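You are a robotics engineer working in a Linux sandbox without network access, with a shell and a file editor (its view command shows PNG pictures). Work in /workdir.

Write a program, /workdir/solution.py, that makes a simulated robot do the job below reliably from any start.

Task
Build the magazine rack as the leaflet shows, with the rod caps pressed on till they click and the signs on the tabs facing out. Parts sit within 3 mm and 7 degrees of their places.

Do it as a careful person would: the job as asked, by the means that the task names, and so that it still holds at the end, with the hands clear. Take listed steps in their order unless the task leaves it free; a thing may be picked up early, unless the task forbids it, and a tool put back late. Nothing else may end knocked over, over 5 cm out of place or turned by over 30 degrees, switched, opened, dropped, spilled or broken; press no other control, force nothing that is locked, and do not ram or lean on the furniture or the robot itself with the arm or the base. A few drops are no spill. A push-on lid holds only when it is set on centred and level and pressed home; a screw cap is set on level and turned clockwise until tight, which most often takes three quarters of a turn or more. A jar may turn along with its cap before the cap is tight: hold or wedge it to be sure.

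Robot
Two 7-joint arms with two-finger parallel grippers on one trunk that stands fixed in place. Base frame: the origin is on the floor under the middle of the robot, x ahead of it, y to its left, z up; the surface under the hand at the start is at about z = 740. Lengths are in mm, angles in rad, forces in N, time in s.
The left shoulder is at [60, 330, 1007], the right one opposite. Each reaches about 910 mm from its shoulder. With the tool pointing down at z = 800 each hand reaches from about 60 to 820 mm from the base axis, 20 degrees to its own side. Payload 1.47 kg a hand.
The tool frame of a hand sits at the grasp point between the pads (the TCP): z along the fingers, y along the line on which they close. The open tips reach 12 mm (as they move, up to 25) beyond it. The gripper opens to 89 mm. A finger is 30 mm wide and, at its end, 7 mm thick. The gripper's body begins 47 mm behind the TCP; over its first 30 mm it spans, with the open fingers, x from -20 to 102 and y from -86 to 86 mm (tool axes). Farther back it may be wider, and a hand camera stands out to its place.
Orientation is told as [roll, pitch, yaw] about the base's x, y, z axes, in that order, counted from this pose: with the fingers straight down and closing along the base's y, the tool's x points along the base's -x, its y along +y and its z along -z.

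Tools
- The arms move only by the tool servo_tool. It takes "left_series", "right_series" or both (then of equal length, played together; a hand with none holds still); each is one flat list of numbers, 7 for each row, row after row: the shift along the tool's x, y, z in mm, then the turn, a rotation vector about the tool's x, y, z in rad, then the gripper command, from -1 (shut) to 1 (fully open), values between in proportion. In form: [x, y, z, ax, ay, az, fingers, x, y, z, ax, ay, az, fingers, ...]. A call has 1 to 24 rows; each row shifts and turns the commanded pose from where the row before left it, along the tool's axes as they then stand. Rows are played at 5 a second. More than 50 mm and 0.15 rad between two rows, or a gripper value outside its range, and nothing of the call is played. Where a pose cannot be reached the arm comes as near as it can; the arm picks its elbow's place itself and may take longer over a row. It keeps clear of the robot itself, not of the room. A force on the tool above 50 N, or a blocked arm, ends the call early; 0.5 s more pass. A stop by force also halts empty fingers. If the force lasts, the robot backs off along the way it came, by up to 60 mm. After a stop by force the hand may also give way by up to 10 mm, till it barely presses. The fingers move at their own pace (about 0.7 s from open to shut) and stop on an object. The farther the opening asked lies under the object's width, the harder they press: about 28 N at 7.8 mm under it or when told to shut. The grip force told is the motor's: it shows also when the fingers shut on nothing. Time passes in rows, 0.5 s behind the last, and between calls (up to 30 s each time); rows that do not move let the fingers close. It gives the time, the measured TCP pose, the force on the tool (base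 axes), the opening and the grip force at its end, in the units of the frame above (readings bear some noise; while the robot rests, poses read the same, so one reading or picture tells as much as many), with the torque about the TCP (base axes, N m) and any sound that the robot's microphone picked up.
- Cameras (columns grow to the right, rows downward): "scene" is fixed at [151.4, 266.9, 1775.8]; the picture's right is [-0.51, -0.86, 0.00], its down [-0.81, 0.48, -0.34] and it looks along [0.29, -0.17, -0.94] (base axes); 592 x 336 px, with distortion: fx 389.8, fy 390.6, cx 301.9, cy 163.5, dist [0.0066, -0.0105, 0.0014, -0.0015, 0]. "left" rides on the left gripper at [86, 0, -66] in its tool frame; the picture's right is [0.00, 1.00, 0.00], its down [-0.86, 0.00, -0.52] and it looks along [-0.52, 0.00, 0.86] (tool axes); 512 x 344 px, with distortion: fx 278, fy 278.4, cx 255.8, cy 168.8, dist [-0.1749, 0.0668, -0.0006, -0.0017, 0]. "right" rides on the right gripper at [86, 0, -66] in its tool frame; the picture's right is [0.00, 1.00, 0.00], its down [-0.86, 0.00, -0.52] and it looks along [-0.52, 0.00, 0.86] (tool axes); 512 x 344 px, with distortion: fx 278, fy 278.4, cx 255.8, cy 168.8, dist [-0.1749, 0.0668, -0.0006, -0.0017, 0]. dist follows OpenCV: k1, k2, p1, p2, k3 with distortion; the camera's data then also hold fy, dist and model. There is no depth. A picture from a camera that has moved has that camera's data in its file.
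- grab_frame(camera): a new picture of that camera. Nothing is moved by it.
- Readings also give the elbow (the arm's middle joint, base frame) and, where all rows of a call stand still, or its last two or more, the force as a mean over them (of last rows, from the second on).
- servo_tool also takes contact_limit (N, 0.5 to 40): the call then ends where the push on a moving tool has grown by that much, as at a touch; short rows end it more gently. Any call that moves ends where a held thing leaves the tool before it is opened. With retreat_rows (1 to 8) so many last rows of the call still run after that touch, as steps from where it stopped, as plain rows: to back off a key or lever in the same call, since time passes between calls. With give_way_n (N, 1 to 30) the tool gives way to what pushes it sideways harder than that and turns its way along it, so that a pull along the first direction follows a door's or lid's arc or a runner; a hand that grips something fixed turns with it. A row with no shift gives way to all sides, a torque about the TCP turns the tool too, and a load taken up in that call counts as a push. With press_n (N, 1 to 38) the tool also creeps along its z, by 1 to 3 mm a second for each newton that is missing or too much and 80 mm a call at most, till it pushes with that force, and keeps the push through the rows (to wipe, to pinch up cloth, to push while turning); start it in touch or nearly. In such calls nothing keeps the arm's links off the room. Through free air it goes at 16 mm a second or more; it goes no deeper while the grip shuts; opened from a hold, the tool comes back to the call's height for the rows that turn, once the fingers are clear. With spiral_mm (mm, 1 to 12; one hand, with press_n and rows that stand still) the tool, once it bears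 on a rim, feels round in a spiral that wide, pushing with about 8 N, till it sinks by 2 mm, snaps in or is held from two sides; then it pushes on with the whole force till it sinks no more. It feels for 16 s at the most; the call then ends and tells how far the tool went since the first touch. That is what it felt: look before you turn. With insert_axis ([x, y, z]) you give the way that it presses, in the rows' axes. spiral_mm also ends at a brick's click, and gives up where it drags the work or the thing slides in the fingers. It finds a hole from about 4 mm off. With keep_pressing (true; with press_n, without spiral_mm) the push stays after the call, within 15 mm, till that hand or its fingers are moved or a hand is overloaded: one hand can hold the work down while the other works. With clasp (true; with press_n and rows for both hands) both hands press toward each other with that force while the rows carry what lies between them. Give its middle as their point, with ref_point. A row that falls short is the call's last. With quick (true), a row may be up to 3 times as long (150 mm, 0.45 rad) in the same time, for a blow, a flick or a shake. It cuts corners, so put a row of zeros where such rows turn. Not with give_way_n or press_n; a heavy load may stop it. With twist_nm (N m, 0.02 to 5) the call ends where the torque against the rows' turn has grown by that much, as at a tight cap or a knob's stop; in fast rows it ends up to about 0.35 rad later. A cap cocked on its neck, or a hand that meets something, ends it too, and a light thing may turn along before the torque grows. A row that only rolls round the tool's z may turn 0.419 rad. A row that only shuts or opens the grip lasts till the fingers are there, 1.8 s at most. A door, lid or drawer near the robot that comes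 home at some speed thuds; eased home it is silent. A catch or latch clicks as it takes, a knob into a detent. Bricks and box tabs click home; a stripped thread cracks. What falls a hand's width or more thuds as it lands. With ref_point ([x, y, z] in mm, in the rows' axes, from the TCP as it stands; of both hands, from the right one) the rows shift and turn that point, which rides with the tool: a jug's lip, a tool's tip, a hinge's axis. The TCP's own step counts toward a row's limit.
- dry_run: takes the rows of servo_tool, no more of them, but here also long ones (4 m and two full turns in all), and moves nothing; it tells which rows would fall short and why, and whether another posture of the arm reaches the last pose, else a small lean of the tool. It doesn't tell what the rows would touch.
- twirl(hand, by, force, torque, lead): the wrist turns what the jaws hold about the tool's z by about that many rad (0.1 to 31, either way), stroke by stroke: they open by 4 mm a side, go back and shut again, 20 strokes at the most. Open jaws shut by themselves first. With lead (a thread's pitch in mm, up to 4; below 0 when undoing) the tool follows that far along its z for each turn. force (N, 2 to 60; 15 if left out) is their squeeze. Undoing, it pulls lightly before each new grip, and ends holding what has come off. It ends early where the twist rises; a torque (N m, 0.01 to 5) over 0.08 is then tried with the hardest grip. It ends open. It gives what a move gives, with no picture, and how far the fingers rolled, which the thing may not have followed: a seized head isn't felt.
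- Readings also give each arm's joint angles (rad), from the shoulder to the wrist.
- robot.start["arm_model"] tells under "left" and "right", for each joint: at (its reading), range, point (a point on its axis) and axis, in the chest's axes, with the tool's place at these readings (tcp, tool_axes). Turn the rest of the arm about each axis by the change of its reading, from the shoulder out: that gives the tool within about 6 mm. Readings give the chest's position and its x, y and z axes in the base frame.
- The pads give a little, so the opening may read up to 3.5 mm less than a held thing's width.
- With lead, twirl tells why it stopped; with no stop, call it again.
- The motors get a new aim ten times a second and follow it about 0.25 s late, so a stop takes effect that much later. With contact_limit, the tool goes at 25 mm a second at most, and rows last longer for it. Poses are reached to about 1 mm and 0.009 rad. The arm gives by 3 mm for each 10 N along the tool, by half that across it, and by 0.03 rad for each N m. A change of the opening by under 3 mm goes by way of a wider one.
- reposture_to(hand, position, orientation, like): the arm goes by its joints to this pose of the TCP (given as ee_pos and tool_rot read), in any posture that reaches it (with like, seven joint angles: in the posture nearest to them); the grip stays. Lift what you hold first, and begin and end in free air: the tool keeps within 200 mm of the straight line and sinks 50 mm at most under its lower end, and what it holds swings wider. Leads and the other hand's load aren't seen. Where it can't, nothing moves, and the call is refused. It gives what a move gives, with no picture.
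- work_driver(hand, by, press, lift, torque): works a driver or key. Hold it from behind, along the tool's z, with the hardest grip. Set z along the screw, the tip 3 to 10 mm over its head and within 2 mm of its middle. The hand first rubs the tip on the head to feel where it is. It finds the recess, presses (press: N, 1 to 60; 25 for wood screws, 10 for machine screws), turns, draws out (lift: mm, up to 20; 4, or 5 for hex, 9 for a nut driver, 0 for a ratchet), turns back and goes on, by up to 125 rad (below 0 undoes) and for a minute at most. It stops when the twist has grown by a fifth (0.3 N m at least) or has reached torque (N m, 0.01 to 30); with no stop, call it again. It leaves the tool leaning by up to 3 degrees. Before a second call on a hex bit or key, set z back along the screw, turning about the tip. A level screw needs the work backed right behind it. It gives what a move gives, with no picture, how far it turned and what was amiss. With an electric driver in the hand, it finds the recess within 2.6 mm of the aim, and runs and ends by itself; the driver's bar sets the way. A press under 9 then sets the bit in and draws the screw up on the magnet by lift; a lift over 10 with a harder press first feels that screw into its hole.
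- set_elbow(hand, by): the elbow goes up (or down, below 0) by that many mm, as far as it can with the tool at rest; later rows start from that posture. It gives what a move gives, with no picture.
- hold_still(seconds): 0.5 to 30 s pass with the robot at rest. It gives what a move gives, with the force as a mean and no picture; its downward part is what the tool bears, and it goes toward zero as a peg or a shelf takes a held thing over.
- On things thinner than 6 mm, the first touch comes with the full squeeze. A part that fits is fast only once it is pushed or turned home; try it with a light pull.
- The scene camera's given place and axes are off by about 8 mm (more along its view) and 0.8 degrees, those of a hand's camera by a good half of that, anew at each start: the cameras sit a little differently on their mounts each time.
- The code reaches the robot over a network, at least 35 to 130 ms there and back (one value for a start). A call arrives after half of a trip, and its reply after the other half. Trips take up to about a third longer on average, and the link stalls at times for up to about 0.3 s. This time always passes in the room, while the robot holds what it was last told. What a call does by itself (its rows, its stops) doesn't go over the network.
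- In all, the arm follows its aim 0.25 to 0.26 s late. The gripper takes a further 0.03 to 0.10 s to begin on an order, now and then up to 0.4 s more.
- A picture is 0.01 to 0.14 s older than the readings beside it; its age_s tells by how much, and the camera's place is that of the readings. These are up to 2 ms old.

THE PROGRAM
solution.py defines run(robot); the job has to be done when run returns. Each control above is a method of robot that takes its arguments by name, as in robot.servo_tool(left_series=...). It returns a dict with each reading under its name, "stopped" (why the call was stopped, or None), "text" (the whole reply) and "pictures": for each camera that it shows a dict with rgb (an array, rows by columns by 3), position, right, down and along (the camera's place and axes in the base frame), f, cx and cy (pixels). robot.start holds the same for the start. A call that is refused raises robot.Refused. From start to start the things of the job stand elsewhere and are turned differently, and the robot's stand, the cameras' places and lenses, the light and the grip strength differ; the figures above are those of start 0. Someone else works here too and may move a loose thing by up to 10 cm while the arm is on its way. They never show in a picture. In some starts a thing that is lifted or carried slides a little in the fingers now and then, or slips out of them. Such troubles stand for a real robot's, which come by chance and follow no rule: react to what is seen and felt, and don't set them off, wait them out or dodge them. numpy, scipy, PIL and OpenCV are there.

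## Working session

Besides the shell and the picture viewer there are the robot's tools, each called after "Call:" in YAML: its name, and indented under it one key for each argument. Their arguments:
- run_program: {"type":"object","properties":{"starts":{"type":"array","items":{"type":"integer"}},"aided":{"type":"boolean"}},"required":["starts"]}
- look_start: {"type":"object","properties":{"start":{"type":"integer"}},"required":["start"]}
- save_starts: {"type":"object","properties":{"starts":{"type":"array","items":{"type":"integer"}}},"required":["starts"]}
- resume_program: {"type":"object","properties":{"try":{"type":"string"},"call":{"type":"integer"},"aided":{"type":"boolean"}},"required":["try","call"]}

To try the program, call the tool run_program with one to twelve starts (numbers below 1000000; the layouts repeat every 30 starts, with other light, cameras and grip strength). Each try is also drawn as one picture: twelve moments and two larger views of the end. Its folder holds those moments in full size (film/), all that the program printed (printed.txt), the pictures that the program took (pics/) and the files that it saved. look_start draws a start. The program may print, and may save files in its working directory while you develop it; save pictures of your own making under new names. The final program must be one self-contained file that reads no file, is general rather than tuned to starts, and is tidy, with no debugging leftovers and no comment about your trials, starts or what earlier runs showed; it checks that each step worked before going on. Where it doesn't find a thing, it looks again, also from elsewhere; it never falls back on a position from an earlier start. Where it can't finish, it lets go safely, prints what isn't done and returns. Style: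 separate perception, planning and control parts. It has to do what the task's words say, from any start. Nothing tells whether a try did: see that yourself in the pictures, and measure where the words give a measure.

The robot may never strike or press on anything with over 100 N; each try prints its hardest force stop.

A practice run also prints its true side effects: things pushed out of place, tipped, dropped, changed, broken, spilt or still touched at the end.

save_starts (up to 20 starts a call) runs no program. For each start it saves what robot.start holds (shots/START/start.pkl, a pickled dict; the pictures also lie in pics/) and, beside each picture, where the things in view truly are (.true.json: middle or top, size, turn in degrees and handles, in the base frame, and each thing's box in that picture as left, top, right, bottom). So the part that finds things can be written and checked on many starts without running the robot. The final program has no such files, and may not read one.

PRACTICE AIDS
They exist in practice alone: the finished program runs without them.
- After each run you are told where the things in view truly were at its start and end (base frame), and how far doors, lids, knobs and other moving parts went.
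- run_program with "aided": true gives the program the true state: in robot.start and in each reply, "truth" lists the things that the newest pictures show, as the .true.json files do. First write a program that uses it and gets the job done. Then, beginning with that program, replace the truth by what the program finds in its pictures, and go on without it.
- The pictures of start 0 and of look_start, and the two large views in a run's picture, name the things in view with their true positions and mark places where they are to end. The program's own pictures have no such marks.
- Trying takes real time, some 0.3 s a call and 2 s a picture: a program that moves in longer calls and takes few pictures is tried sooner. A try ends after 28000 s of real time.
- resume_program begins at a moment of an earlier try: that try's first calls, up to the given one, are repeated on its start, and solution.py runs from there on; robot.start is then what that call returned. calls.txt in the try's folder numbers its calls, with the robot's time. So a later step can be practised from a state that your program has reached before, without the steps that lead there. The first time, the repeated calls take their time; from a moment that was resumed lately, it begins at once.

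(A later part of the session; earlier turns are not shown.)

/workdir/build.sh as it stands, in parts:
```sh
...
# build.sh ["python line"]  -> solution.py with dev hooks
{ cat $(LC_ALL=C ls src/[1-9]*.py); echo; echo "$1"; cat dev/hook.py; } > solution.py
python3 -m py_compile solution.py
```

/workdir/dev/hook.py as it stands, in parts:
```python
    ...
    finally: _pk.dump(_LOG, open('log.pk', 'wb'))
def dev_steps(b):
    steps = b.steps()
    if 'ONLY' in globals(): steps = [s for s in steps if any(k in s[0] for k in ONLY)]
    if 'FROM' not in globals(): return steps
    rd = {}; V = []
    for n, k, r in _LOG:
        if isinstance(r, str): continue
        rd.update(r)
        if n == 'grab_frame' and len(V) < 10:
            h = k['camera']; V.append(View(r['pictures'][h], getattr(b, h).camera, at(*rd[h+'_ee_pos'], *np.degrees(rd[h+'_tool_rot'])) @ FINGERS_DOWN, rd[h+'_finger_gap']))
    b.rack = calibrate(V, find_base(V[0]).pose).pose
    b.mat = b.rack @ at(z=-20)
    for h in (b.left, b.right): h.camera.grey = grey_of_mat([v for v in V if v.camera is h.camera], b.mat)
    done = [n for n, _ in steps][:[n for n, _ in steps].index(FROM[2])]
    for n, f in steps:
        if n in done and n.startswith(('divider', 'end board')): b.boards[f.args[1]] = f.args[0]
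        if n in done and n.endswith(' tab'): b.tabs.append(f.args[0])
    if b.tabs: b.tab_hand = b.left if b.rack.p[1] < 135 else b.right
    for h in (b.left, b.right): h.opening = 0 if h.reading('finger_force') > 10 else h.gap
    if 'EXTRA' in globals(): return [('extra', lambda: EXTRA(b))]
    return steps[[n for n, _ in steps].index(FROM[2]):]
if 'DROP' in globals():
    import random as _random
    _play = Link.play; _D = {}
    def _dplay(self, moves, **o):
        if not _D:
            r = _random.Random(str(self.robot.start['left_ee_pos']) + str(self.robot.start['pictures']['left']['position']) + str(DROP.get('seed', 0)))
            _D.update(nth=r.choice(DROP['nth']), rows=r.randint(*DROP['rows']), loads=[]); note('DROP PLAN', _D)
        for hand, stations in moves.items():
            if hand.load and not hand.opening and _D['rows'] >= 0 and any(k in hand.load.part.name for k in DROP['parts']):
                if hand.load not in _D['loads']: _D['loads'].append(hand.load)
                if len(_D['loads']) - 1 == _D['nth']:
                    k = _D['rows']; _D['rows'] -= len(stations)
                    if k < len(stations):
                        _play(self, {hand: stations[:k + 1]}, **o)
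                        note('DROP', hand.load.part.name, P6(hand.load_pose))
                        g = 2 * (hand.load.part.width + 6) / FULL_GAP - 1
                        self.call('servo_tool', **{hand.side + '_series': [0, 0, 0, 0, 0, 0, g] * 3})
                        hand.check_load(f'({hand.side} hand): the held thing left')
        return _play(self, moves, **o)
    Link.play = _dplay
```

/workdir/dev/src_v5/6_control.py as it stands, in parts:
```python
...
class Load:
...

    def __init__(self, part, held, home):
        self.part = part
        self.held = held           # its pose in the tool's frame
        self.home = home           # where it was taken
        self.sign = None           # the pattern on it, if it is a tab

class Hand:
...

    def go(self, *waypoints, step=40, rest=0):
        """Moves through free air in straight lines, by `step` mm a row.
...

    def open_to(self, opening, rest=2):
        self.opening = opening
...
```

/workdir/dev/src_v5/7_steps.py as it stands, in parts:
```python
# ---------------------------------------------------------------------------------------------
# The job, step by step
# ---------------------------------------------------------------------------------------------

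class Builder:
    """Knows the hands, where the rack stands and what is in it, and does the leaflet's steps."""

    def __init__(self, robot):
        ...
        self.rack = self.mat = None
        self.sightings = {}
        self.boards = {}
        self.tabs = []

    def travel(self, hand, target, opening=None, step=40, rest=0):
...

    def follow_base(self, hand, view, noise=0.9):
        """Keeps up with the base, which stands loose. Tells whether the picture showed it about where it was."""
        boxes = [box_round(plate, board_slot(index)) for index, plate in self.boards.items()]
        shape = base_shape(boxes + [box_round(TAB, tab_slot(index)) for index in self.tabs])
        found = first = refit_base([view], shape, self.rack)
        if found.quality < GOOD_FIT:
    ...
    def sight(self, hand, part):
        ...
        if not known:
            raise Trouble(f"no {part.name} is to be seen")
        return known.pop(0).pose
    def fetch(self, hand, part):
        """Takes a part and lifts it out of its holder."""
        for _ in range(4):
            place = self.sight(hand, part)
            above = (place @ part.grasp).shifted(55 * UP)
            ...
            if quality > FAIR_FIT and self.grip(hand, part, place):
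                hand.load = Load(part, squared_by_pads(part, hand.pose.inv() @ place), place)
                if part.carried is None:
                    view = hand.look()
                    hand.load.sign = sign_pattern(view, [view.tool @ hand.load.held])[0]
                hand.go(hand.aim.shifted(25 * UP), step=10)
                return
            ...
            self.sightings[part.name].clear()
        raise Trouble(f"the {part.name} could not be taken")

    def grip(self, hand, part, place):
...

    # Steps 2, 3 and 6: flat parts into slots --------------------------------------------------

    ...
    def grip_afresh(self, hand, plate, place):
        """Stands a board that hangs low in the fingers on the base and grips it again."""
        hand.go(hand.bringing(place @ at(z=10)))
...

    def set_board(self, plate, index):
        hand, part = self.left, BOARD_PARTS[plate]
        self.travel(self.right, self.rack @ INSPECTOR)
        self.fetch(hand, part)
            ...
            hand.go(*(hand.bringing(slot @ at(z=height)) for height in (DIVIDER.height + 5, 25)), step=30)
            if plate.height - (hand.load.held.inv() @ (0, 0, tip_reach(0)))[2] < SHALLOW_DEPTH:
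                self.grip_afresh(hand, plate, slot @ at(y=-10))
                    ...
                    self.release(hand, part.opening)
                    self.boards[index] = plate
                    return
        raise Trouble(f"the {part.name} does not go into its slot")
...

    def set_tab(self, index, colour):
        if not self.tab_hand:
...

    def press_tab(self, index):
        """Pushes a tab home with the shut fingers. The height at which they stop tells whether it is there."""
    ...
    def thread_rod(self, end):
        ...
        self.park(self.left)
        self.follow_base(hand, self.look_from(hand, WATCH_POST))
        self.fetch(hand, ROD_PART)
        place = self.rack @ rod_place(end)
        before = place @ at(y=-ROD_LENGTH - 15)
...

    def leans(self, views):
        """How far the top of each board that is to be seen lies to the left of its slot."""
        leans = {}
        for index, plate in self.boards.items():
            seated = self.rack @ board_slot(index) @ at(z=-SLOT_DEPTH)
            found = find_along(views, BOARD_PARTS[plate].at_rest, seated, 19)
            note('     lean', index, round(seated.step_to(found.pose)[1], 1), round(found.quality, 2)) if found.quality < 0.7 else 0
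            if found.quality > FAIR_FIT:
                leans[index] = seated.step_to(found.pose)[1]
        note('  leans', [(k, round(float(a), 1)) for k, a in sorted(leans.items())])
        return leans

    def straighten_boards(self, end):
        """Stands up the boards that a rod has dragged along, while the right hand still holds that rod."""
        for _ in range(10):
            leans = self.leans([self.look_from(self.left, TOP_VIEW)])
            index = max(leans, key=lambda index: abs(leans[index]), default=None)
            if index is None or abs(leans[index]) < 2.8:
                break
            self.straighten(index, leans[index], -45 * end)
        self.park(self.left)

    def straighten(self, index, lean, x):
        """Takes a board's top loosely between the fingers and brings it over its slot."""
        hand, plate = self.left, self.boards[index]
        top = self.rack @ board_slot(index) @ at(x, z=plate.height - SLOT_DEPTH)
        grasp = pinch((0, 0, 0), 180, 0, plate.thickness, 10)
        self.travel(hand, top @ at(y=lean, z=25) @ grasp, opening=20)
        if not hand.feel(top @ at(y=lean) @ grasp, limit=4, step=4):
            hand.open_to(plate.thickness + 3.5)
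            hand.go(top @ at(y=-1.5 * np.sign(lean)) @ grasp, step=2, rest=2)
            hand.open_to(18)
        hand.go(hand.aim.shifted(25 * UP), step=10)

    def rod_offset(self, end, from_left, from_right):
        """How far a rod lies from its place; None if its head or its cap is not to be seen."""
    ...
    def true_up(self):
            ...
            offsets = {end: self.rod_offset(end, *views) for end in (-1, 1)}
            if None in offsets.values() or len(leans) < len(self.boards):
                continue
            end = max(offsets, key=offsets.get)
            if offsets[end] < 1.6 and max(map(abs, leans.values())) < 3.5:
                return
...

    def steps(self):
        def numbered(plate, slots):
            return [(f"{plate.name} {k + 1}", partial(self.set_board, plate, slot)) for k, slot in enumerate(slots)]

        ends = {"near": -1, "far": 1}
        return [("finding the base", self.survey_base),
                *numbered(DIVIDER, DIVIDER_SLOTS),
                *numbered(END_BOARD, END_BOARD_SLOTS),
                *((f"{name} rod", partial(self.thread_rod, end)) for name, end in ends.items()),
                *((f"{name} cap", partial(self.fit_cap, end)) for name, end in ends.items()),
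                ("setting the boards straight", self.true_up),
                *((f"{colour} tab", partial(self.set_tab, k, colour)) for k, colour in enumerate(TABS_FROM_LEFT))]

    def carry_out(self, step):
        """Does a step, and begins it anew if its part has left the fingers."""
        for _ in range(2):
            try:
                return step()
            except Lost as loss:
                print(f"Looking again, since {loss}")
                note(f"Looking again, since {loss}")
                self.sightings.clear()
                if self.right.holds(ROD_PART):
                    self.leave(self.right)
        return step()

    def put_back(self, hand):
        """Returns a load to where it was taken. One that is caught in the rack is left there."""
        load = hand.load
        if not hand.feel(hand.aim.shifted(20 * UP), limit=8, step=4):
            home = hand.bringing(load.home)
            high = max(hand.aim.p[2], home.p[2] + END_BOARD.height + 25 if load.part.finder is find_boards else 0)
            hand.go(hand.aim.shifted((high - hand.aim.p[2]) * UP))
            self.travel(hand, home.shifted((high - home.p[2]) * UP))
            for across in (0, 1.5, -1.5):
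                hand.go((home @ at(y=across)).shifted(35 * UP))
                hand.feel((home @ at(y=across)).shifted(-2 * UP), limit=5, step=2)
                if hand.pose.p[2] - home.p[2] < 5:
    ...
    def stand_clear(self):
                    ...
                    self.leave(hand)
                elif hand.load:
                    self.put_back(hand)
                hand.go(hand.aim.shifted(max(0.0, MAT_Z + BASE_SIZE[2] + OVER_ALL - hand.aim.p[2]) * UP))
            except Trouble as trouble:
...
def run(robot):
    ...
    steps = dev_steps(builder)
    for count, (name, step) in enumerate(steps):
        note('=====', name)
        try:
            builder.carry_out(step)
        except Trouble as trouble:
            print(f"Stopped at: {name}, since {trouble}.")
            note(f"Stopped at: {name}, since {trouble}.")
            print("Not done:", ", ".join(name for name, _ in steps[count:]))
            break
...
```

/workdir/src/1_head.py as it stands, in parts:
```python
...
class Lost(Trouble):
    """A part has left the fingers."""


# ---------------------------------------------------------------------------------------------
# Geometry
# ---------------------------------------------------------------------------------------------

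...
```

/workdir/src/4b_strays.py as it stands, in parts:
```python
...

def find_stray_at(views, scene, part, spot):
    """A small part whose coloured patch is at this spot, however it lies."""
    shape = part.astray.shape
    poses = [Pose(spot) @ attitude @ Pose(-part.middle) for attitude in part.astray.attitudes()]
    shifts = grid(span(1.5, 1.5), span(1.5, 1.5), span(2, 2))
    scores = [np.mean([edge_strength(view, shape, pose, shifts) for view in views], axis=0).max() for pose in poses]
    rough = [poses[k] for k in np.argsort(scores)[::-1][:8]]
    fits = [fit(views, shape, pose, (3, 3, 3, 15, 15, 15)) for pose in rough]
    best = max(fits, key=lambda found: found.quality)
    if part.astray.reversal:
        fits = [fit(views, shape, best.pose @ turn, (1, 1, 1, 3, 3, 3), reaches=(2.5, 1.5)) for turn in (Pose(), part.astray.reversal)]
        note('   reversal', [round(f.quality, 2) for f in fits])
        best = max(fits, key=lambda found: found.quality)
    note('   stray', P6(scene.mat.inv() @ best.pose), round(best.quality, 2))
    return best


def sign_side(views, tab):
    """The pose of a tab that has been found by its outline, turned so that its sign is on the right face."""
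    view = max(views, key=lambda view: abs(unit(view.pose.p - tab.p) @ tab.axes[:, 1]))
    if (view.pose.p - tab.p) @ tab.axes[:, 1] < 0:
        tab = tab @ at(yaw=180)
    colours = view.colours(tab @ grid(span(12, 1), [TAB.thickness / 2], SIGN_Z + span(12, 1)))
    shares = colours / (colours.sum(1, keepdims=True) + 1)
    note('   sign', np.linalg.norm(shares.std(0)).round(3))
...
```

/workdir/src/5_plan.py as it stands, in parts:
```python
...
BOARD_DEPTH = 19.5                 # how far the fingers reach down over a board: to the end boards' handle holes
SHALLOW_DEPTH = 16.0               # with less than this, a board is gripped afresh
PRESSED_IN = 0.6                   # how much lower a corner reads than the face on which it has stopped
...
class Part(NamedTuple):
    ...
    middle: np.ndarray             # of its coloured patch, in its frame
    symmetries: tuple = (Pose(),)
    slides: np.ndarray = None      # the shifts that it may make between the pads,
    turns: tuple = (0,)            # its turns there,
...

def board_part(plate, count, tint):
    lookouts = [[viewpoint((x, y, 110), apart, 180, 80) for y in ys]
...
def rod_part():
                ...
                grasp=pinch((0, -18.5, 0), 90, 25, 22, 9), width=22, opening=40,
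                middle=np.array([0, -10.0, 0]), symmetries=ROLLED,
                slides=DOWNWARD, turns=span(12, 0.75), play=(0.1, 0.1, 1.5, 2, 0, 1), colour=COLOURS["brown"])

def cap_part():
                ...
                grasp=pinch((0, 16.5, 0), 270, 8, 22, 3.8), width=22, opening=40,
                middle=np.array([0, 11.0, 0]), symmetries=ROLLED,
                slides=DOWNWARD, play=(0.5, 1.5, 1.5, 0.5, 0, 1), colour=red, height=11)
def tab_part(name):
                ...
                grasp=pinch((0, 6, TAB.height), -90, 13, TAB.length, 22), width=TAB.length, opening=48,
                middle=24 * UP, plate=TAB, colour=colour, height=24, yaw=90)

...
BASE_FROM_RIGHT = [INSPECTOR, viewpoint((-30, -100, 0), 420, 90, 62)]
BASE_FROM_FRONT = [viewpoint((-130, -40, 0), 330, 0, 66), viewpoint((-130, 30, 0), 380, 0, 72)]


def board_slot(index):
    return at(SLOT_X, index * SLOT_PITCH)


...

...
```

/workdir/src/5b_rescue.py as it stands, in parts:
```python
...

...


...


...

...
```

```bash
cd /workdir && python3 - <<'E'
import re
def sub(s,a,b,n=1):
    assert s.count(a)>=1,(a,)
    return s.replace(a,b) if n==0 else s.replace(a,b,n)
p='src/1_head.py'; s=open(p).read()
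s=sub(s,'''    """A part has left the fingers."""
''','''    """A part has left the fingers."""


class Missing(Lost):
    """A part is not to be had from its holder."""
''')
open(p,'w').write(s)

p='src/5b_rescue.py'; s=open(p).read()
s=sub(s,"12 if part.is_board else 1.5)","12 if part.is_board else 5)")
s=sub(s,'''

def balls(''','''FRONT_SURVEY = [viewpoint((-125, y, 0), 320, 0, 72) for y in range(-350, 71, 70)]


def balls(''')
open(p,'w').write(s)

p='src/5_plan.py'; s=open(p).read()
s=sub(s,'''    symmetries: tuple = (Pose(),)
''','''    attitudes: Callable = None     # the ways in which it may come to lie,
    reversal: Pose = None          # a half turn that hardly changes its outline,
    symmetries: tuple = (Pose(),)  # and the turns that change nothing
''')
s=sub(s,"middle=np.array([0, -10.0, 0]), symmetries=ROLLED,","middle=np.array([0, -10.0, 0]), symmetries=ROLLED,\n                attitudes=lambda: [at(roll=rise, yaw=yaw) for rise in (-2.5, 2, 7) for yaw in range(0, 360, 2)],")
s=sub(s,"middle=np.array([0, 11.0, 0]), symmetries=ROLLED,","middle=np.array([0, 11.0, 0]), symmetries=ROLLED, reversal=at(y=22, yaw=180),\n                attitudes=lambda: [at(roll=90), *(at(yaw=yaw) for yaw in range(0, 180, 10))],")
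s=sub(s,"middle=24 * UP, plate=TAB,","middle=24 * UP, attitudes=plate_attitudes, reversal=at(z=TAB.height, pitch=180),\n                plate=TAB,")
s=sub(s,'''def board_part(''','''def plate_attitudes():
    leans = [Pose(), *(at(roll=lean, yaw=yaw) for lean in (22, 45, 68, 90) for yaw in range(0, 360, 30))]
    return [lean @ at(roll=90) @ at(pitch=turn) for lean in leans for turn in range(0, 180, 15)]


def board_part(''')
s=sub(s,'''def board_slot(index):
    return at(SLOT_X, index * SLOT_PITCH)
''','''LANE = at(-138, 0, 36, yaw=90)     # tabs are carried along here, low in front of the boards
# From here the hands can go on with a part that they have got back.
RESUMING = {**PARKING, "tabs": tool_at((-140, -200, 300), 0)}


def board_slot(index):
    return at(SLOT_X, index * SLOT_PITCH)
''').replace("0), 380, 0, 72)]\n\n\nLANE","0), 380, 0, 72)]\nLANE")
s=sub(s,'''def rod_place(end):''','''def seated(slot):
    return slot @ at(z=-SLOT_DEPTH)


def rod_place(end):''')
open(p,'w').write(s)

p='src/4b_strays.py'; s=open(p).read()
a=s.index('def find_stray_at'); b=s.index('def sign_side')
s=s[:a]+'''def find_stray_at(views, scene, part, spot):
    """A small part whose coloured patch is at this spot, however it lies."""
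    def shape_at(pose):
        return behind(scene.standing, part.whole, pose)

    poses = [Pose(spot) @ attitude @ Pose(-part.middle) for attitude in part.attitudes()]
    shifts = grid(span(4.5, 1.5), span(4.5, 1.5), span(2, 2))
    rough = []
    for pose in poses:
        scores = np.mean([edge_strength(view, shape_at(pose), pose, shifts) for view in views], axis=0)
        rough.append(Found(pose.shifted(shifts[scores.argmax()]), scores.max()))
    rough.sort(key=lambda found: -found.quality)
    fits = [fit(views, shape_at(pose), pose, (3, 3, 3, 12, 12, 12)) for pose, _ in rough[:8]]
    best = max(fits, key=lambda found: found.quality)
    if part.reversal:
        fits = [fit(views, shape_at(pose), pose, (1, 1, 1, 3, 3, 3), reaches=(2.5, 1.5))
                for pose in (best.pose, best.pose @ part.reversal)]
        note('   reversal', [round(f.quality, 2) for f in fits])
        best = max(fits, key=lambda found: found.quality)
    note('   stray', P6(scene.mat.inv() @ best.pose), round(best.quality, 2))
    return Found(sign_side(views, best.pose), best.quality) if part.plate else best


'''+s[b:]
s+='''
def find_stray(views, scene, part):
    """The pose of such a part that is not among the things known; None if there is none to be seen."""
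    if part.is_board:
        finds = [find_stray_board(views, scene, part)]
    else:
        finds = (find_stray_at(nearest_views(views, spot, 5), scene, part, spot)
                 for spot in colour_crossings(views, scene, part.colour)[:4])
    return next((found.pose for found in finds if found.quality > 0.5), None)


def take_stock(views, mat, rack, built, doubted):
    """All parts with their poses, and those among them that are neither in the rack nor in their holders.

    Parts of the doubted kind are taken for strays wherever they are.
    """
    seen, unseen, strays = [], [], []
    for part, place in built:
        pose = leaning(nearest_views(views, rack @ place.p, 3), part, rack @ place) if part.is_board else rack @ place
        (seen if pose else unseen).append((part, pose or rack @ place))

    def lacking(kind):
        return kind.count - sum(part is kind for part, _ in seen + unseen + strays)

    for part in KIT:
        if lacking(part) and part is not doubted:
            near = nearest_views(views, mat @ (0, 260 if part.is_board else -260, 0), 3)
            seen += [(part, found.pose) for found in part.finder(near, mat, part)[:lacking(part)]]
    for part in KIT:
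        while lacking(part) and (pose := find_stray(views, Scene(mat, rack, seen + strays), part)):
            strays.append((part, pose))
        if lacking(part): note('   lacking', part.name, lacking(part))
    return seen + unseen + strays, strays


'''
open(p,'w').write(s)

p='src/6_control.py'; s=open(p).read()
s=sub(s,'''        self.home = home           # where it was taken
''','''        self.home = home           # where it stood in its holder, if it came from there
''')
s=sub(s,"def __init__(self, part, held, home):","def __init__(self, part, held, home=None):")
s=sub(s,'''    def go(self, *waypoints''','''    def reaches(self, waypoints):
        reply = self.link.call("dry_run", **{f"{self.side}_series": self.rows([self.aim, *waypoints])})
        return "every row is in reach" in reply["text"]

    def go(self, *waypoints''')
s=sub(s,'''    def open_to(self''','''    def load_points(self):
        """Some points of the load, in the tool's frame."""
        return self.load.held @ self.load.part.core[::11] if self.load else np.zeros((0, 3))

    def open_to(self''')
open(p,'w').write(s)

p='src/7_steps.py'; s=open(p).read()
s=sub(s,'''# The job, step by step
# ---------------------------------------------------------------------------------------------

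class Builder:
    """Knows the hands, where the rack stands and what is in it, and does the leaflet's steps."""
''','''# Control: the workplace
# ---------------------------------------------------------------------------------------------

class Bench:
    """Knows the hands, where the rack stands and what is in it."""
''')
s=sub(s,'''        self.sightings = {}
        self.boards = {}
        self.tabs = []
''','''        self.built = []            # the parts in the rack, with their places there
        self.sightings = {}        # by a part's name: where such parts were seen in their holders,
        self.fetched = {}          # and the load that was last taken from there

    def other(self, hand):
        return self.right if hand is self.left else self.left
''')
s=sub(s,'''    def follow_base(self''','''    def base_shape(self):
        standing = [(part.plate, place, 0.05 * part.plate.height) for part, place in self.built if part.plate]
        return behind(standing, BASE_SHAPE, Pose())

    def follow_base(self''')
s=sub(s,'''        boxes = [box_round(plate, board_slot(index)) for index, plate in self.boards.items()]
        shape = base_shape(boxes + [box_round(TAB, tab_slot(index)) for index in self.tabs])
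''','''        shape = self.base_shape()
''')
s=sub(s,'raise Trouble(f"no {part.name} is to be seen")','raise Missing(f"no {part.name} is to be seen in its holder")')
s=sub(s,'''        """Takes a part and lifts it out of its holder."""
        for _ in range(4):
''','''        """Takes a part and lifts it out of its holder, unless the hand has it already."""
        if hand.load:
            return
        for _ in range(3):
''')
s=sub(s,'''                hand.load = Load(part, squared_by_pads(part, hand.pose.inv() @ place), place)
                if part.carried is None:
                    view = hand.look()
                    hand.load.sign = sign_pattern(view, [view.tool @ hand.load.held])[0]
''','''                hand.load = self.fetched[part.name] = Load(part, squared_by_pads(part, hand.pose.inv() @ place), place)
                self.learn_sign(hand)
''')
s=sub(s,'''        raise Trouble(f"the {part.name} could not be taken")
''','''        raise Missing(f"the {part.name} could not be taken from its holder")

    def learn_sign(self, hand):
        if hand.load.part.plate is TAB and hand.load.sign is None:
            view = hand.look()
            hand.load.sign = sign_pattern(view, [view.tool @ hand.load.held])[0]
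''')
s=sub(s,'''    # Steps 2, 3 and 6: flat parts into slots''','''
# ---------------------------------------------------------------------------------------------
# Control: getting back a part that is out of its place
# ---------------------------------------------------------------------------------------------

class Retriever(Bench):
    """Looks for parts that have fallen or been moved, and gets them into the hand that needs them."""

    def way_for(self, hand, target):
        return high_way(hand.side, hand.aim, target, hand.load_points(), self.rack.p[2] + FREE_HEIGHT)

    def retreat(self, hand):
        if distance(hand.aim, RETREATS[hand.side]) > 80:
            hand.go(*self.way_for(hand, RETREATS[hand.side]))

    def survey(self):
        """Pictures of the whole project board."""
        rows = [(hand, SURVEYS[hand.side]) for hand in self.link.hands]
        views = []
        for hand, viewpoints in rows + [(self.tab_hand, FRONT_SURVEY)] * bool(self.tab_hand):
            self.retreat(self.other(hand))
            hand.go(*self.way_for(hand, self.rack @ viewpoints[0]))
            views += [self.look_from(hand, place) for place in viewpoints]
        found = refit_base(nearest_views(views, self.rack @ (-80, 0, 0), 4), self.base_shape(), self.rack)
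        note('survey base', P6(self.rack.inv() @ found.pose)[[0, 1, 5]], round(found.quality, 2))
        if found.quality > GOOD_FIT:
            self.rack = found.pose
        return views

    def get_back(self, worker, part, place, missing):
        """Sees to it that a lost part is in its holder or in the worker's hand, unless it is in its place.

        Tells whether it is in its place.
        """
        self.sightings.clear()
        if self.right.holds(ROD_PART):
            self.leave(self.right)
        for hand in self.link.hands:
            hand.go(self.way_for(hand, hand.aim)[0], step=20)
        tried = []
        for _ in range(6):
            things, strays = take_stock(self.survey(), self.mat, self.rack, self.built, part if missing else None)
            poses = [pose for kind, pose in strays if kind is part]
            note('strays', [(kind.name, P6(self.mat.inv() @ pose).tolist()) for kind, pose in strays])
            placed = any(is_in_place(part, self.rack.inv() @ pose, place) for pose in poses)
            if placed or not poses or self.recover(worker, Scene(self.mat, self.rack, things), part, poses, tried):
                self.retreat(self.other(worker))
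                worker.go(*self.way_for(worker, self.rack @ RESUMING["tabs" if part.plate is TAB else worker.side]))
                return placed
        raise Trouble(f"the {part.name} could not be got back")

    def recover(self, worker, scene, part, poses, tried):
        """One try at a stray part, in a way not tried yet. Tells whether the worker has it in its usual grasp."""
        options = [(*option, pose) for pose in poses for option in ranked_picks(scene, part, pose, worker.side)]
        for cost, side, pick, pose in sorted(options, key=lambda option: option[0]):
            hand, tool = getattr(self, side), pose @ pick.tool
            way = self.way_for(hand, tool @ at(z=-STANDOFF)) + [tool @ at(z=-STANDOFF), tool]
            if all(np.abs(tool.step_to(old) / (8, 8, 8, 0.2, 0.2, 0.2)).max() > 1 for old in tried) and hand.reaches(way):
                note('pick', side, round(cost, 1), 'grasp', P6(pick.grasp @ FINGERS_DOWN), 'open', round(pick.opening), 'axis', tool.axes[:, 2], 'at', (self.mat.inv() @ tool.p).round())
                tried.append(tool)
                self.retreat(self.other(hand))
                return self.pick_up(hand, part, pose, pick) and self.pass_on(hand, worker, scene, part, pick)
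        raise Trouble(f"the {part.name} lies where the fingers cannot get at it")

    def pick_up(self, hand, part, pose, pick):
        """Takes a stray part and lifts it free. Tells whether it is held."""
        tool = pose @ pick.tool
        before = tool @ at(z=-STANDOFF)
        hand.opening = pick.opening
        hand.go(*self.way_for(hand, before))
        if hand.feel(before, limit=6, step=8):
            note('pick blocked early', P6(before.inv() @ hand.pose))
            return False
        hand.close_in(tool @ at(z=-25), -tool.axes[:, 2], (10,))
        met = hand.feel(tool @ at(z=4 * pick.grounded), limit=4, step=2)
        note('pick in', met, P6(tool.inv() @ hand.pose), hand.reading('wrist_force'))
        if pick.grounded:
            tool = hand.aim @ at(z=hand.aim.step_to(hand.pose)[2] - 2.2)
            hand.go(tool)
        hand.open_to(0, rest=4)
        held = at(z=hand.pose.step_to(tool)[2]) @ pick.grasp.inv()
        note('pick shut', hand.gap, hand.reading('wrist_force'))
        scoop = np.radians(angle_between(pick.tool.axes[:, 2], pick.grasp.axes[:, 2]))
        if hand.gap > pick.width - 3.5:
            stopped = hand.feel(hand.aim.shifted((25 + 150 * np.sin(scoop)) * UP), limit=15, step=5)
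            note('pick lifted', stopped, hand.gap, hand.reading('wrist_force'), hand.reading('torque'))
            if hand.holds(pick):
                hand.load = Load(part._replace(width=pick.width, opening=pick.opening), held)
                return True
            if hand.gap > pick.width:
                hand.feel(tool, limit=5, step=5)
        hand.open_to(pick.opening)
        hand.feel(hand.aim @ at(z=-STANDOFF), limit=10, step=5)
        return False

    def pass_on(self, hand, worker, scene, part, pick):
        """Brings a part from hand to hand into the worker's usual grasp. Tells whether it got there."""
        while not (hand is worker and usual_hold(part, pick.grasp)):
            pick = self.hand_over(hand, passing_takes(part, pick) if hand is worker else final_takes(part, pick))
            if not pick:
                self.lay_down(hand, scene.free_spot())
                return False
            hand = self.other(hand)
        load = self.fetched.get(part.name) or Load(part, None)
        load.held, hand.load = usual_hold(part, pick.grasp) @ at(), load
        self.learn_sign(hand)
        return True

    def hand_over(self, giver, takes):
        """The other hand takes the load over in one of the ways given. Gives that way, if it did."""
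        taker, load = self.other(giver), giver.load
        point = (400, self.rack.p[1] - 200, self.rack.p[2] + 310)
        for take, yaw in product(takes, (0, -25, 25, -50, 50)):
            grasps = {giver.side: load.held.inv(), taker.side: take.grasp}
            way = self.way_for(giver, meeting_place(grasps["left"], grasps["right"], point, yaw) @ load.held.inv())
            tool = way[-1] @ load.held @ take.grasp
            coming = self.way_for(taker, tool @ at(z=-80))
            if all(abs(attitude_of(hand.side, pose)[2]) < 160 for hand, pose in ((giver, way[-1]), (taker, tool))):
                if giver.reaches(way) and taker.reaches([*coming, tool]):
                    break
        else:
            return None
        note('handover', giver.side, yaw, P6(take.grasp @ FINGERS_DOWN), P6(way[-1] @ FINGERS_DOWN), P6(tool @ FINGERS_DOWN))
        giver.go(*way, step=30, rest=2)
        taker.opening = take.opening
        taker.go(*coming)
        tool = giver.load_pose @ take.grasp
        taker.close_in(tool @ at(z=-32), -tool.axes[:, 2], (24, 12))
        met = taker.feel(tool, limit=4, step=3)
        taker.open_to(0, rest=4)
        note('taken', met, P6(tool.inv() @ taker.pose), taker.gap, taker.reading('wrist_force'), taker.reading('torque'))
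        keeper, leaver, opening = taker, giver, load.part.width + 16
        if taker.holds(take):
            taker.load = Load(load.part._replace(width=take.width), taker.pose.inv() @ tool @ take.grasp.inv())
            giver.load = None
        else:
            keeper, leaver, opening = giver, taker, take.opening
        leaver.open_to(opening, rest=4)
        leaver.go(leaver.aim @ at(z=-80), step=15)
        self.retreat(leaver)
        return take if keeper is taker else None

    def lay_down(self, hand, spot):
        """Sets the load down on the project board."""
        upright = tool_at(spot, 180)
        over = upright.shifted((8 + spot[2] - (upright @ hand.load_points())[:, 2].min()) * UP)
        hand.go(*self.way_for(hand, over), over.shifted(25 * UP), step=30)
        hand.feel(over.shifted(-10 * UP), limit=3, step=2)
        self.release(hand, hand.load.part.opening)


# ---------------------------------------------------------------------------------------------
# The job, step by step
# ---------------------------------------------------------------------------------------------

class Step(NamedTuple):
    name: str
    action: Callable
    part: Part = None              # the part that it adds to the rack,
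    place: Pose = None             # its place there,
    finish: Callable = None        # and what is left to do once it is in that place


class Builder(Retriever):
    """Does the leaflet's steps."""

    # Steps 2, 3 and 6: flat parts into slots''')
s=sub(s,'''    def set_board(self, plate, index):
        hand, part = self.left, BOARD_PARTS[plate]
''','''    def set_board(self, part, index):
        hand, plate = self.left, part.plate
''')
s=sub(s,"                    self.boards[index] = plate\n","")
s=sub(s,'''            if plate.height - (hand.load.held.inv() @ (0, 0, tip_reach(0)))[2] < SHALLOW_DEPTH:''','''            if abs(plate.height - (hand.load.held.inv() @ (0, 0, tip_reach(0)))[2] - BOARD_DEPTH) > DEPTH_SLACK:''')
s=sub(s,'"""Stands a board that hangs low in the fingers on the base and grips it again."""','"""Stands a board that has slid in the fingers on the base and grips it again."""')
a=s.index('    def set_tab(self'); b=s.index('    def press_tab(self')
s=s[:a]+'''    def set_tab(self, part, index):
        if not self.tab_hand:
            self.choose_tab_hand()
        hand = self.tab_hand
        self.fetch(hand, part)
        for attempt in range(5):
            hover = hand.bringing(self.rack @ tab_slot(index) @ at(z=DIP + 10 + 3 * attempt))
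            self.carry_tab(hover)
            view = hand.look()
            if self.measure_load(hand, view) and self.follow_base(hand, view, noise=0):
                if self.enter_slot(hand, TAB, self.rack @ tab_slot(index), unsure=hand.load_pose.p - view.pose.p):
                    return self.release(hand)
        raise Trouble(f"the {part.name} does not go into its slot")

    def carry_tab(self, target):
        hand = self.tab_hand
        if distance(hand.aim, target) < 40:
            hand.go(hand.aim.shifted(12 * UP), target, step=10, rest=2)
        else:
            hand.go(*(self.rack @ pose for pose in lane(*(self.rack.inv() @ pose for pose in (hand.aim, target)))),
                    step=25, rest=2)

    def secure_tab(self, part, index):
        if not self.press_tab(index):
            raise Lost(f"the {part.name} has not stayed in its slot")
        if index and not self.press_tab(index - 1):
            raise Trouble("the tab beside it has left its slot")

'''+s[b:]
s=sub(s,'''        self.follow_base(hand, self.look_from(hand, WATCH_POST))
        self.fetch(hand, ROD_PART)
''','''        if not hand.load:
            self.follow_base(hand, self.look_from(hand, WATCH_POST))
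        self.fetch(hand, ROD_PART)
''')
a=s.index('    def leans(self'); b=s.index('    def rod_offset(self')
s=s[:a]+'''    def leans(self, views):
        """For each board that is to be seen: how far its top lies to the left of its slot, its plate and its place."""
        leans = []
        for part, place in self.built:
            if part.is_board:
                found = find_along(views, part.at_rest, self.rack @ place, 19)
                if found.quality > FAIR_FIT:
                    leans.append(((self.rack @ place).step_to(found.pose)[1], part.plate, self.rack @ place))
        note('  leans', [round(float(a), 1) for a, *_ in leans])
        return sorted(leans, key=lambda lean: -abs(lean[0]))

    def straighten_boards(self, end):
        """Stands up the boards that a rod has dragged along, while the right hand still holds that rod."""
        for _ in range(10):
            leans = self.leans([self.look_from(self.left, TOP_VIEW)])
            if not leans or abs(leans[0][0]) < 2.8:
                break
            self.straighten(*leans[0], -45 * end)
        self.park(self.left)

    def straighten(self, lean, plate, place, x):
        """Takes a board's top loosely between the fingers and brings it over its slot."""
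        hand, top = self.left, place @ at(x, z=plate.height)
        grasp = pinch((0, 0, 0), 180, 0, plate.thickness, 10)
        self.travel(hand, top @ at(y=lean, z=25) @ grasp, opening=20)
        if not hand.feel(top @ at(y=lean) @ grasp, limit=4, step=4):
            hand.open_to(plate.thickness + 3.5)
            hand.go(top @ at(y=-1.5 * np.sign(lean)) @ grasp, step=2, rest=2)
            hand.open_to(18)
        hand.go(hand.aim.shifted(25 * UP), step=10)

'''+s[b:]
s=sub(s,"len(leans) < len(self.boards)","len(leans) < DIVIDER_PART.count + END_BOARD_PART.count")
s=sub(s,"max(map(abs, leans.values())) < 3.5","abs(leans[0][0]) < 3.5")
a=s.index('    def steps(self'); b=s.index('    def put_back(self')
s=s[:a]+'''    def steps(self):
        def boards(part, slots):
            return [Step(f"{part.name} {k + 1}", partial(self.set_board, part, slot), part, seated(board_slot(slot)))
                    for k, slot in enumerate(slots)]

        ends = {"near": -1, "far": 1}
        return [Step("finding the base", self.survey_base),
                *boards(DIVIDER_PART, DIVIDER_SLOTS),
                *boards(END_BOARD_PART, END_BOARD_SLOTS),
                *(Step(f"{name} rod", partial(self.thread_rod, end), ROD_PART, rod_place(end))
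                  for name, end in ends.items()),
                *(Step(f"{name} cap", partial(self.fit_cap, end), CAP_PART, cap_place(rod_place(end)))
                  for name, end in ends.items()),
                Step("setting the boards straight", self.true_up),
                *(Step(part.name, partial(self.set_tab, part, k), part, seated(tab_slot(k)),
                       partial(self.secure_tab, part, k)) for k, part in enumerate(TAB_PARTS))]

    def carry_out(self, step):
        """Does a step. If its part goes astray, it gets it back and begins anew."""
        loss = None
        for _ in range(6):
            worker = self.tab_hand or (self.right if step.part is ROD_PART else self.left)
            try:
                if not (loss and self.get_back(worker, step.part, step.place, isinstance(loss, Missing))):
                    step.action()
                if step.finish:
                    step.finish()
                if step.part:
                    self.built.append((step.part, step.place))
                return
            except Lost as error:
                print(f"Looking again, since {error}.")
                note(f"Looking again, since {error}")
                loss = error
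        raise loss

'''+s[b:]
s=sub(s,"if load.part.finder is find_boards else","if load.part.is_board else")
s=sub(s,'''                elif hand.load:
                    self.put_back(hand)
''','''                elif hand.load and hand.load.home:
                    self.put_back(hand)
                elif hand.load:
                    self.lay_down(hand, self.mat @ (0, -265, 0))
''')
s=sub(s,'''    for count, (name, step) in enumerate(steps):
        note('=====', name)
''','''    for count, step in enumerate(steps):
        note('=====', step.name)
''')
s=s.replace('Stopped at: {name}','Stopped at: {step.name}').replace('", ".join(name for name, _ in steps[count:])','", ".join(left.name for left in steps[count:])')
s=sub(s,"load.held, hand.load = usual_hold(part, pick.grasp) @ at(), load","load.held, hand.load = usual_hold(part, hand.load.held.inv()), load")
s=sub(s,"usual_hold(part, pick.grasp)):","usual_hold(part, hand.load.held.inv())):")
open(p,'w').write(s)

p='src/5_plan.py'; s=open(p).read()
s=sub(s,"SHALLOW_DEPTH = 16.0               # with less than this, a board is gripped afresh","DEPTH_SLACK = 3.5                  # off that by more, a board is gripped afresh")
s=sub(s,"LANE = at(-138, 0, 36, yaw=90)     # tabs are carried along here, low in front of the boards","LANE_X, LANE_Z = -144.0, 80.0      # the TCP carries tabs along here, low in front of the boards")
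s=s.rstrip('\n')+'''


def lane(start, end):
    """The corners of a tab's way in the rack's frame: up, out to the front, along the rack and down."""
    return [Pose((*start.p[:2], max(start.p[2], LANE_Z)), start.axes),
            Pose((LANE_X, start.p[1], max(start.p[2], LANE_Z)), end.axes),
            *(Pose((LANE_X, pose.p[1], LANE_Z), end.axes) for pose in (start, end)), end]


def is_in_place(part, pose, place):
    """Whether a plate has dropped into its own slot; a tab may still need to be pressed home."""
    steps = (np.abs((place @ symmetry).step_to(pose)) for symmetry in part.symmetries)
    return part.plate and any((step < (3, 3, 2 if part.is_board else 8, 0.16, 0.12, 0.15)).all() for step in steps)


'''
open(p,'w').write(s)
p='src/5b_rescue.py'; s=open(p).read()
s=sub(s,"    takes = sorted(rim_picks(part.plate, [0], [BOARD_DEPTH + 2], [17]), key=awkwardness)","    takes = sorted(rim_picks(part.plate, [0], [BOARD_DEPTH + 2], [17]) if part.is_board else (), key=awkwardness)")
open(p,'w').write(s)

p='dev/hook.py'; s=open(p).read()
a=s.index('def dev_steps')
s=s[:a]+'''def dev_steps(b):
    steps = b.steps()
    if 'ONLY' in globals(): steps = [s for s in steps if any(k in s[0] for k in ONLY)]
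    if 'FROM' not in globals(): return steps
    rd = {}; V = []
    for n, k, r in _LOG:
        if isinstance(r, str): continue
        rd.update(r)
        if n == 'grab_frame' and len(V) < 10:
            h = k['camera']; V.append(View(r['pictures'][h], getattr(b, h).camera, at(*rd[h+'_ee_pos'], *np.degrees(rd[h+'_tool_rot'])) @ FINGERS_DOWN, rd[h+'_finger_gap']))
    b.rack = calibrate(V, find_base(V[0]).pose).pose
    b.mat = b.rack @ at(z=-20)
    for h in (b.left, b.right): h.camera.grey = grey_of_mat([v for v in V if v.camera is h.camera], b.mat)
    k = [s.name for s in steps].index(FROM[2])
    b.built = [(s.part, s.place) for s in steps[:k] if s.part]
    if any(p.plate is TAB for p, _ in b.built) or (len(FROM) > 3 and 'tab' in FROM[2]): b.tab_hand = b.left if b.rack.p[1] < 135 else b.right
    for h in (b.left, b.right): h.opening = 0 if h.reading('finger_force') > 10 else h.gap
    if 'EXTRA' in globals(): return [Step('extra', lambda: EXTRA(b))]
    if len(FROM) > 3:
        first = steps[k]; once = []
        def act():
            if not once: once.append(1); raise Lost('resumed')
            first.action()
        steps[k] = first._replace(action=act)
    return steps[k:]
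if 'DROP' in globals():
    import random as _random
    _play = Link.play; _D = {}
    def _dplay(self, moves, **o):
        if not _D: _D.update(r=_random.Random(str(self.robot.start['pictures']['left']['position']) + str(DROP.get('seed', 0))), loads={})
        for hand, stations in moves.items():
            if hand.load and hand.load.home and not hand.opening and any(k in hand.load.part.name for k in DROP['parts']):
                if hand.load not in _D['loads']:
                    _D['loads'][hand.load] = _D['r'].randint(*DROP['rows']) if _D['r'].random() < DROP['p'] else -1
                k = _D['loads'][hand.load]
                if k >= 0:
                    _D['loads'][hand.load] -= len(stations)
                    if k < len(stations):
                        _play(self, {hand: stations[:k + 1]}, **o)
                        note('DROP', hand.load.part.name, P6(hand.load_pose))
                        g = 2 * (hand.load.part.width + 6) / FULL_GAP - 1
                        self.call('servo_tool', **{hand.side + '_series': [0, 0, 0, 0, 0, 0, g] * 3})
                        hand.check_load(f'({hand.side} hand): the held thing left')
        return _play(self, moves, **o)
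    Link.play = _dplay
'''
open(p,'w').write(s)
E
./build.sh "ONLY=('base','divider','end board'); DROP=dict(parts=('divider','end board'),p=0.6,rows=(3,34),seed=1)" && python3 -m pyflakes solution.py 2>/dev/null | head; grep -n "SHALLOW\|BOARD_PARTS\|self.boards\|self.tabs" solution.py; LC_ALL=C ls src
```

```text
1_head.py
2_kit.py
3_vision.py
4_things.py
4b_strays.py
5_plan.py
5b_rescue.py
6_control.py
7_steps.py
```

Call:
run_program:
  starts: [0,2,3,6]

```text
start 0: the program ran to its end; ended at 525 s after 314 calls; force stops 0; side effects: none; picture: runs/032_start0/film.png
truly, at the start (base frame, mm): end board middle [465.0, 467.0, 829.0], turned -90.0 degrees; divider middle [465.0, 515.0, 811.0], turned -90.0 degrees; divider middle [465.0, 419.0, 811.0], turned -90.0 degrees; divider middle [465.0, 323.0, 811.0], turned -90.0 degrees; end board middle [465.0, 371.0, 829.0], turned -90.0 degrees; tie rod middle [515.0, -105.0, 767.0], turned 0.0 degrees; tie rod middle [585.0, -105.0, 767.0], turned 0.0 degrees; season tab middle [355.0, -131.0, 769.0], turned -90.0 degrees; season tab middle [355.0, -5.0, 769.0], turned -90.0 degrees; season tab middle [355.0, -194.0, 769.0], turned -90.0 degrees; season tab middle [355.0, -68.0, 769.0], turned -90.0 degrees; rod cap middle [440.0, -59.0, 760.0], turned -90.0 degrees; rod cap middle [440.0, -139.0, 760.0], turned -90.0 degrees; rack base middle [465.0, 160.0, 759.0], turned -90.0 degrees; rack project board middle [465.0, 160.0, 754.0], turned -90.0 degrees; rack leaflet middle [815.0, 245.0, 873.0], turned -100.0 degrees
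truly, at the end (base frame, mm): end board middle [465.0, 468.0, 829.0], turned -90.0 degrees; divider middle [464.0, 515.0, 811.0], turned -90.0 degrees; divider middle [477.0, 207.0, 822.0], turned -90.0 degrees; divider middle [477.0, 183.0, 825.0], turned -90.0 degrees; end board middle [465.0, 372.0, 829.0], turned -90.0 degrees; tie rod middle [515.0, -104.0, 767.0], turned 0.0 degrees; tie rod middle [585.0, -105.0, 767.0], turned 0.0 degrees; season tab middle [355.0, -130.0, 769.0], turned -90.0 degrees; season tab middle [355.0, -4.0, 769.0], turned -90.0 degrees; season tab middle [355.0, -193.0, 769.0], turned -90.0 degrees; season tab middle [355.0, -67.0, 769.0], turned -90.0 degrees; rod cap middle [440.0, -59.0, 760.0], turned -90.0 degrees; rod cap middle [440.0, -139.0, 760.0], turned -90.0 degrees; rack base middle [465.0, 161.0, 759.0], turned -90.0 degrees; rack project board middle [465.0, 161.0, 754.0], turned -90.0 degrees; orange t-shirt middle [760.0, 773.0, 762.0], its own corners (two of the hem, then the upper outer ends) [[737.0, 823.0, 743.0], [766.0, 769.0, 742.0], [698.0, 741.0, 741.0], [875.0, 817.0, 742.0]], the middle of its top edge [795.0, 728.0, 742.0], 22% lying open
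Looking again, since the divider has left the fingers.
Looking again, since the divider has left the fingers.
Looking again, since the divider has left the fingers.
Stopped at: divider 2, since the divider does not go into its slot.
Not done: divider 2, divider 3, end board 1, end board 2

start 2: the program ran to its end; ended at 929 s after 435 calls; force stops 0; side effects: rack divider1 was dropped, not set down; rack divider2 was dropped, not set down; picture: runs/032_start2/film.png
truly, at the start (base frame, mm): end board middle [465.0, 417.0, 829.0], turned -90.0 degrees; divider middle [465.0, 465.0, 811.0], turned -90.0 degrees; divider middle [465.0, 369.0, 811.0], turned -90.0 degrees; divider middle [465.0, 273.0, 811.0], turned -90.0 degrees; end board middle [465.0, 321.0, 829.0], turned -90.0 degrees; tie rod middle [516.0, -155.0, 767.0], turned 0.0 degrees; tie rod middle [586.0, -155.0, 767.0], turned 0.0 degrees; season tab middle [355.0, -181.0, 769.0], turned -90.0 degrees; season tab middle [355.0, -55.0, 769.0], turned -90.0 degrees; season tab middle [355.0, -244.0, 769.0], turned -90.0 degrees; season tab middle [355.0, -118.0, 769.0], turned -90.0 degrees; rod cap middle [440.0, -109.0, 760.0], turned -90.0 degrees; rod cap middle [440.0, -189.0, 760.0], turned -90.0 degrees; rack base middle [465.0, 110.0, 759.0], turned -90.0 degrees; rack project board middle [465.0, 110.0, 754.0], turned -90.0 degrees; rack leaflet middle [792.0, 68.0, 873.0], turned -87.0 degrees
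truly, at the end (base frame, mm): end board middle [465.0, 417.0, 829.0], turned -90.0 degrees; divider middle [536.0, 281.0, 804.0], turned -89.0 degrees; divider middle [542.0, 304.0, 810.0], turned -89.0 degrees; divider middle [477.0, 157.0, 822.0], turned -90.0 degrees; end board middle [465.0, 326.0, 829.0], turned -90.0 degrees; tie rod middle [516.0, -155.0, 767.0], turned 0.0 degrees; tie rod middle [586.0, -154.0, 767.0], turned 0.0 degrees; season tab middle [355.0, -181.0, 769.0], turned -90.0 degrees; season tab middle [355.0, -55.0, 769.0], turned -90.0 degrees; season tab middle [355.0, -244.0, 769.0], turned -90.0 degrees; season tab middle [355.0, -118.0, 769.0], turned -90.0 degrees; rod cap middle [440.0, -109.0, 760.0], turned -90.0 degrees; rod cap middle [440.0, -189.0, 760.0], turned -90.0 degrees; rack base middle [465.0, 110.0, 759.0], turned -90.0 degrees; rack project board middle [465.0, 110.0, 754.0], turned -90.0 degrees
Looking again, since the divider has left the fingers.
Looking again, since the divider has left the fingers.
Looking again, since the divider has left the fingers.
Looking again, since the divider has left the fingers.
solution.py:1763: UserWarning: Gimbal lock detected. Setting third angle to zero since it is not possible to uniquely determine all angles.
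  if placed or not poses or self.recover(worker, Scene(self.mat, self.rack, things), part, poses, tried):
Stopped at: divider 2, since the divider could not be got back.
Not done: divider 2, divider 3, end board 1, end board 2

start 3: the program ran to its end; ended at 659 s after 343 calls; force stops 0; side effects: none; picture: runs/032_start3/film.png
truly, at the start (base frame, mm): end board middle [465.0, 367.0, 829.0], turned -90.0 degrees; divider middle [465.0, 415.0, 811.0], turned -90.0 degrees; divider middle [465.0, 319.0, 811.0], turned -90.0 degrees; divider middle [465.0, 223.0, 811.0], turned -90.0 degrees; end board middle [465.0, 271.0, 829.0], turned -90.0 degrees; tie rod middle [516.0, -205.0, 767.0], turned 0.0 degrees; tie rod middle [586.0, -205.0, 767.0], turned 0.0 degrees; season tab middle [355.0, -231.0, 769.0], turned -90.0 degrees; season tab middle [355.0, -105.0, 769.0], turned -90.0 degrees; season tab middle [355.0, -294.0, 769.0], turned -90.0 degrees; season tab middle [355.0, -168.0, 769.0], turned -90.0 degrees; rod cap middle [440.0, -159.0, 760.0], turned -90.0 degrees; rod cap middle [440.0, -239.0, 760.0], turned -90.0 degrees; rack base middle [465.0, 60.0, 759.0], turned -90.0 degrees; rack project board middle [465.0, 60.0, 754.0], turned -90.0 degrees; rack leaflet middle [784.0, 187.0, 873.0], turned -93.0 degrees
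truly, at the end (base frame, mm): end board middle [477.0, -25.0, 839.0], turned -90.0 degrees; divider middle [477.0, 17.0, 821.0], turned -90.0 degrees; divider middle [477.0, 97.0, 822.0], turned -90.0 degrees; divider middle [477.0, 59.0, 821.0], turned -90.0 degrees; end board middle [477.0, 143.0, 839.0], turned -90.0 degrees; tie rod middle [516.0, -205.0, 767.0], turned 0.0 degrees; tie rod middle [586.0, -205.0, 767.0], turned 0.0 degrees; season tab middle [355.0, -231.0, 769.0], turned -90.0 degrees; season tab middle [355.0, -105.0, 769.0], turned -90.0 degrees; season tab middle [355.0, -168.0, 769.0], turned -90.0 degrees; rod cap middle [440.0, -239.0, 760.0], turned -90.0 degrees; rack base middle [465.0, 59.0, 759.0], turned -90.0 degrees; rack project board middle [465.0, 60.0, 754.0], turned -90.0 degrees; rack leaflet middle [784.0, 187.0, 873.0], turned -93.0 degrees
Looking again, since the divider has left the fingers.
Looking again, since the divider has left the fingers.
solution.py:1763: UserWarning: Gimbal lock detected. Setting third angle to zero since it is not possible to uniquely determine all angles.
  if placed or not poses or self.recover(worker, Scene(self.mat, self.rack, things), part, poses, tried):
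Looking again, since the divider has left the fingers.
The rack is built.

start 6: the program ran to its end; ended at 812 s after 469 calls; force stops 0; side effects: none; picture: runs/032_start6/film.png
truly, at the start (base frame, mm): end board middle [415.0, 467.0, 829.0], turned -90.0 degrees; divider middle [415.0, 515.0, 811.0], turned -90.0 degrees; divider middle [415.0, 419.0, 811.0], turned -90.0 degrees; divider middle [415.0, 323.0, 811.0], turned -90.0 degrees; end board middle [415.0, 371.0, 829.0], turned -90.0 degrees; tie rod middle [466.0, -105.0, 767.0], turned 0.0 degrees; tie rod middle [536.0, -105.0, 767.0], turned 0.0 degrees; season tab middle [305.0, -131.0, 769.0], turned -90.0 degrees; season tab middle [305.0, -5.0, 769.0], turned -90.0 degrees; season tab middle [305.0, -194.0, 769.0], turned -90.0 degrees; season tab middle [305.0, -68.0, 769.0], turned -90.0 degrees; rod cap middle [390.0, -59.0, 760.0], turned -90.0 degrees; rod cap middle [390.0, -139.0, 760.0], turned -90.0 degrees; rack base middle [415.0, 160.0, 759.0], turned -90.0 degrees; rack project board middle [415.0, 160.0, 754.0], turned -90.0 degrees; rack leaflet middle [757.0, 113.0, 873.0], turned -101.0 degrees
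truly, at the end (base frame, mm): end board middle [415.0, 467.0, 829.0], turned -90.0 degrees; divider middle [432.0, 139.0, 827.0], turned -90.0 degrees; divider middle [427.0, 163.0, 822.0], turned -90.0 degrees; divider middle [427.0, 202.0, 821.0], turned -90.0 degrees; end board middle [415.0, 371.0, 829.0], turned -90.0 degrees; tie rod middle [466.0, -105.0, 767.0], turned 0.0 degrees; tie rod middle [536.0, -105.0, 767.0], turned 0.0 degrees; season tab middle [305.0, -131.0, 769.0], turned -90.0 degrees; season tab middle [305.0, -5.0, 769.0], turned -90.0 degrees; season tab middle [305.0, -194.0, 769.0], turned -90.0 degrees; season tab middle [305.0, -68.0, 769.0], turned -90.0 degrees; rod cap middle [390.0, -59.0, 760.0], turned -90.0 degrees; rod cap middle [390.0, -139.0, 760.0], turned -90.0 degrees; rack base middle [415.0, 160.0, 759.0], turned -90.0 degrees; rack project board middle [415.0, 160.0, 754.0], turned -90.0 degrees
Looking again, since the divider has left the fingers.
solution.py:1763: UserWarning: Gimbal lock detected. Setting third angle to zero since it is not possible to uniquely determine all angles.
  if placed or not poses or self.recover(worker, Scene(self.mat, self.rack, things), part, poses, tried):
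Looking again, since the divider has left the fingers.
Looking again, since no divider is to be seen in its holder.
Looking again, since no divider is to be seen in its holder.
Looking again, since no divider is to be seen in its holder.
Looking again, since no divider is to be seen in its holder.
Looking again, since no divider is to be seen in its holder.
Stopped at: divider 3, since no divider is to be seen in its holder.
Not done: divider 3, end board 1, end board 2
```

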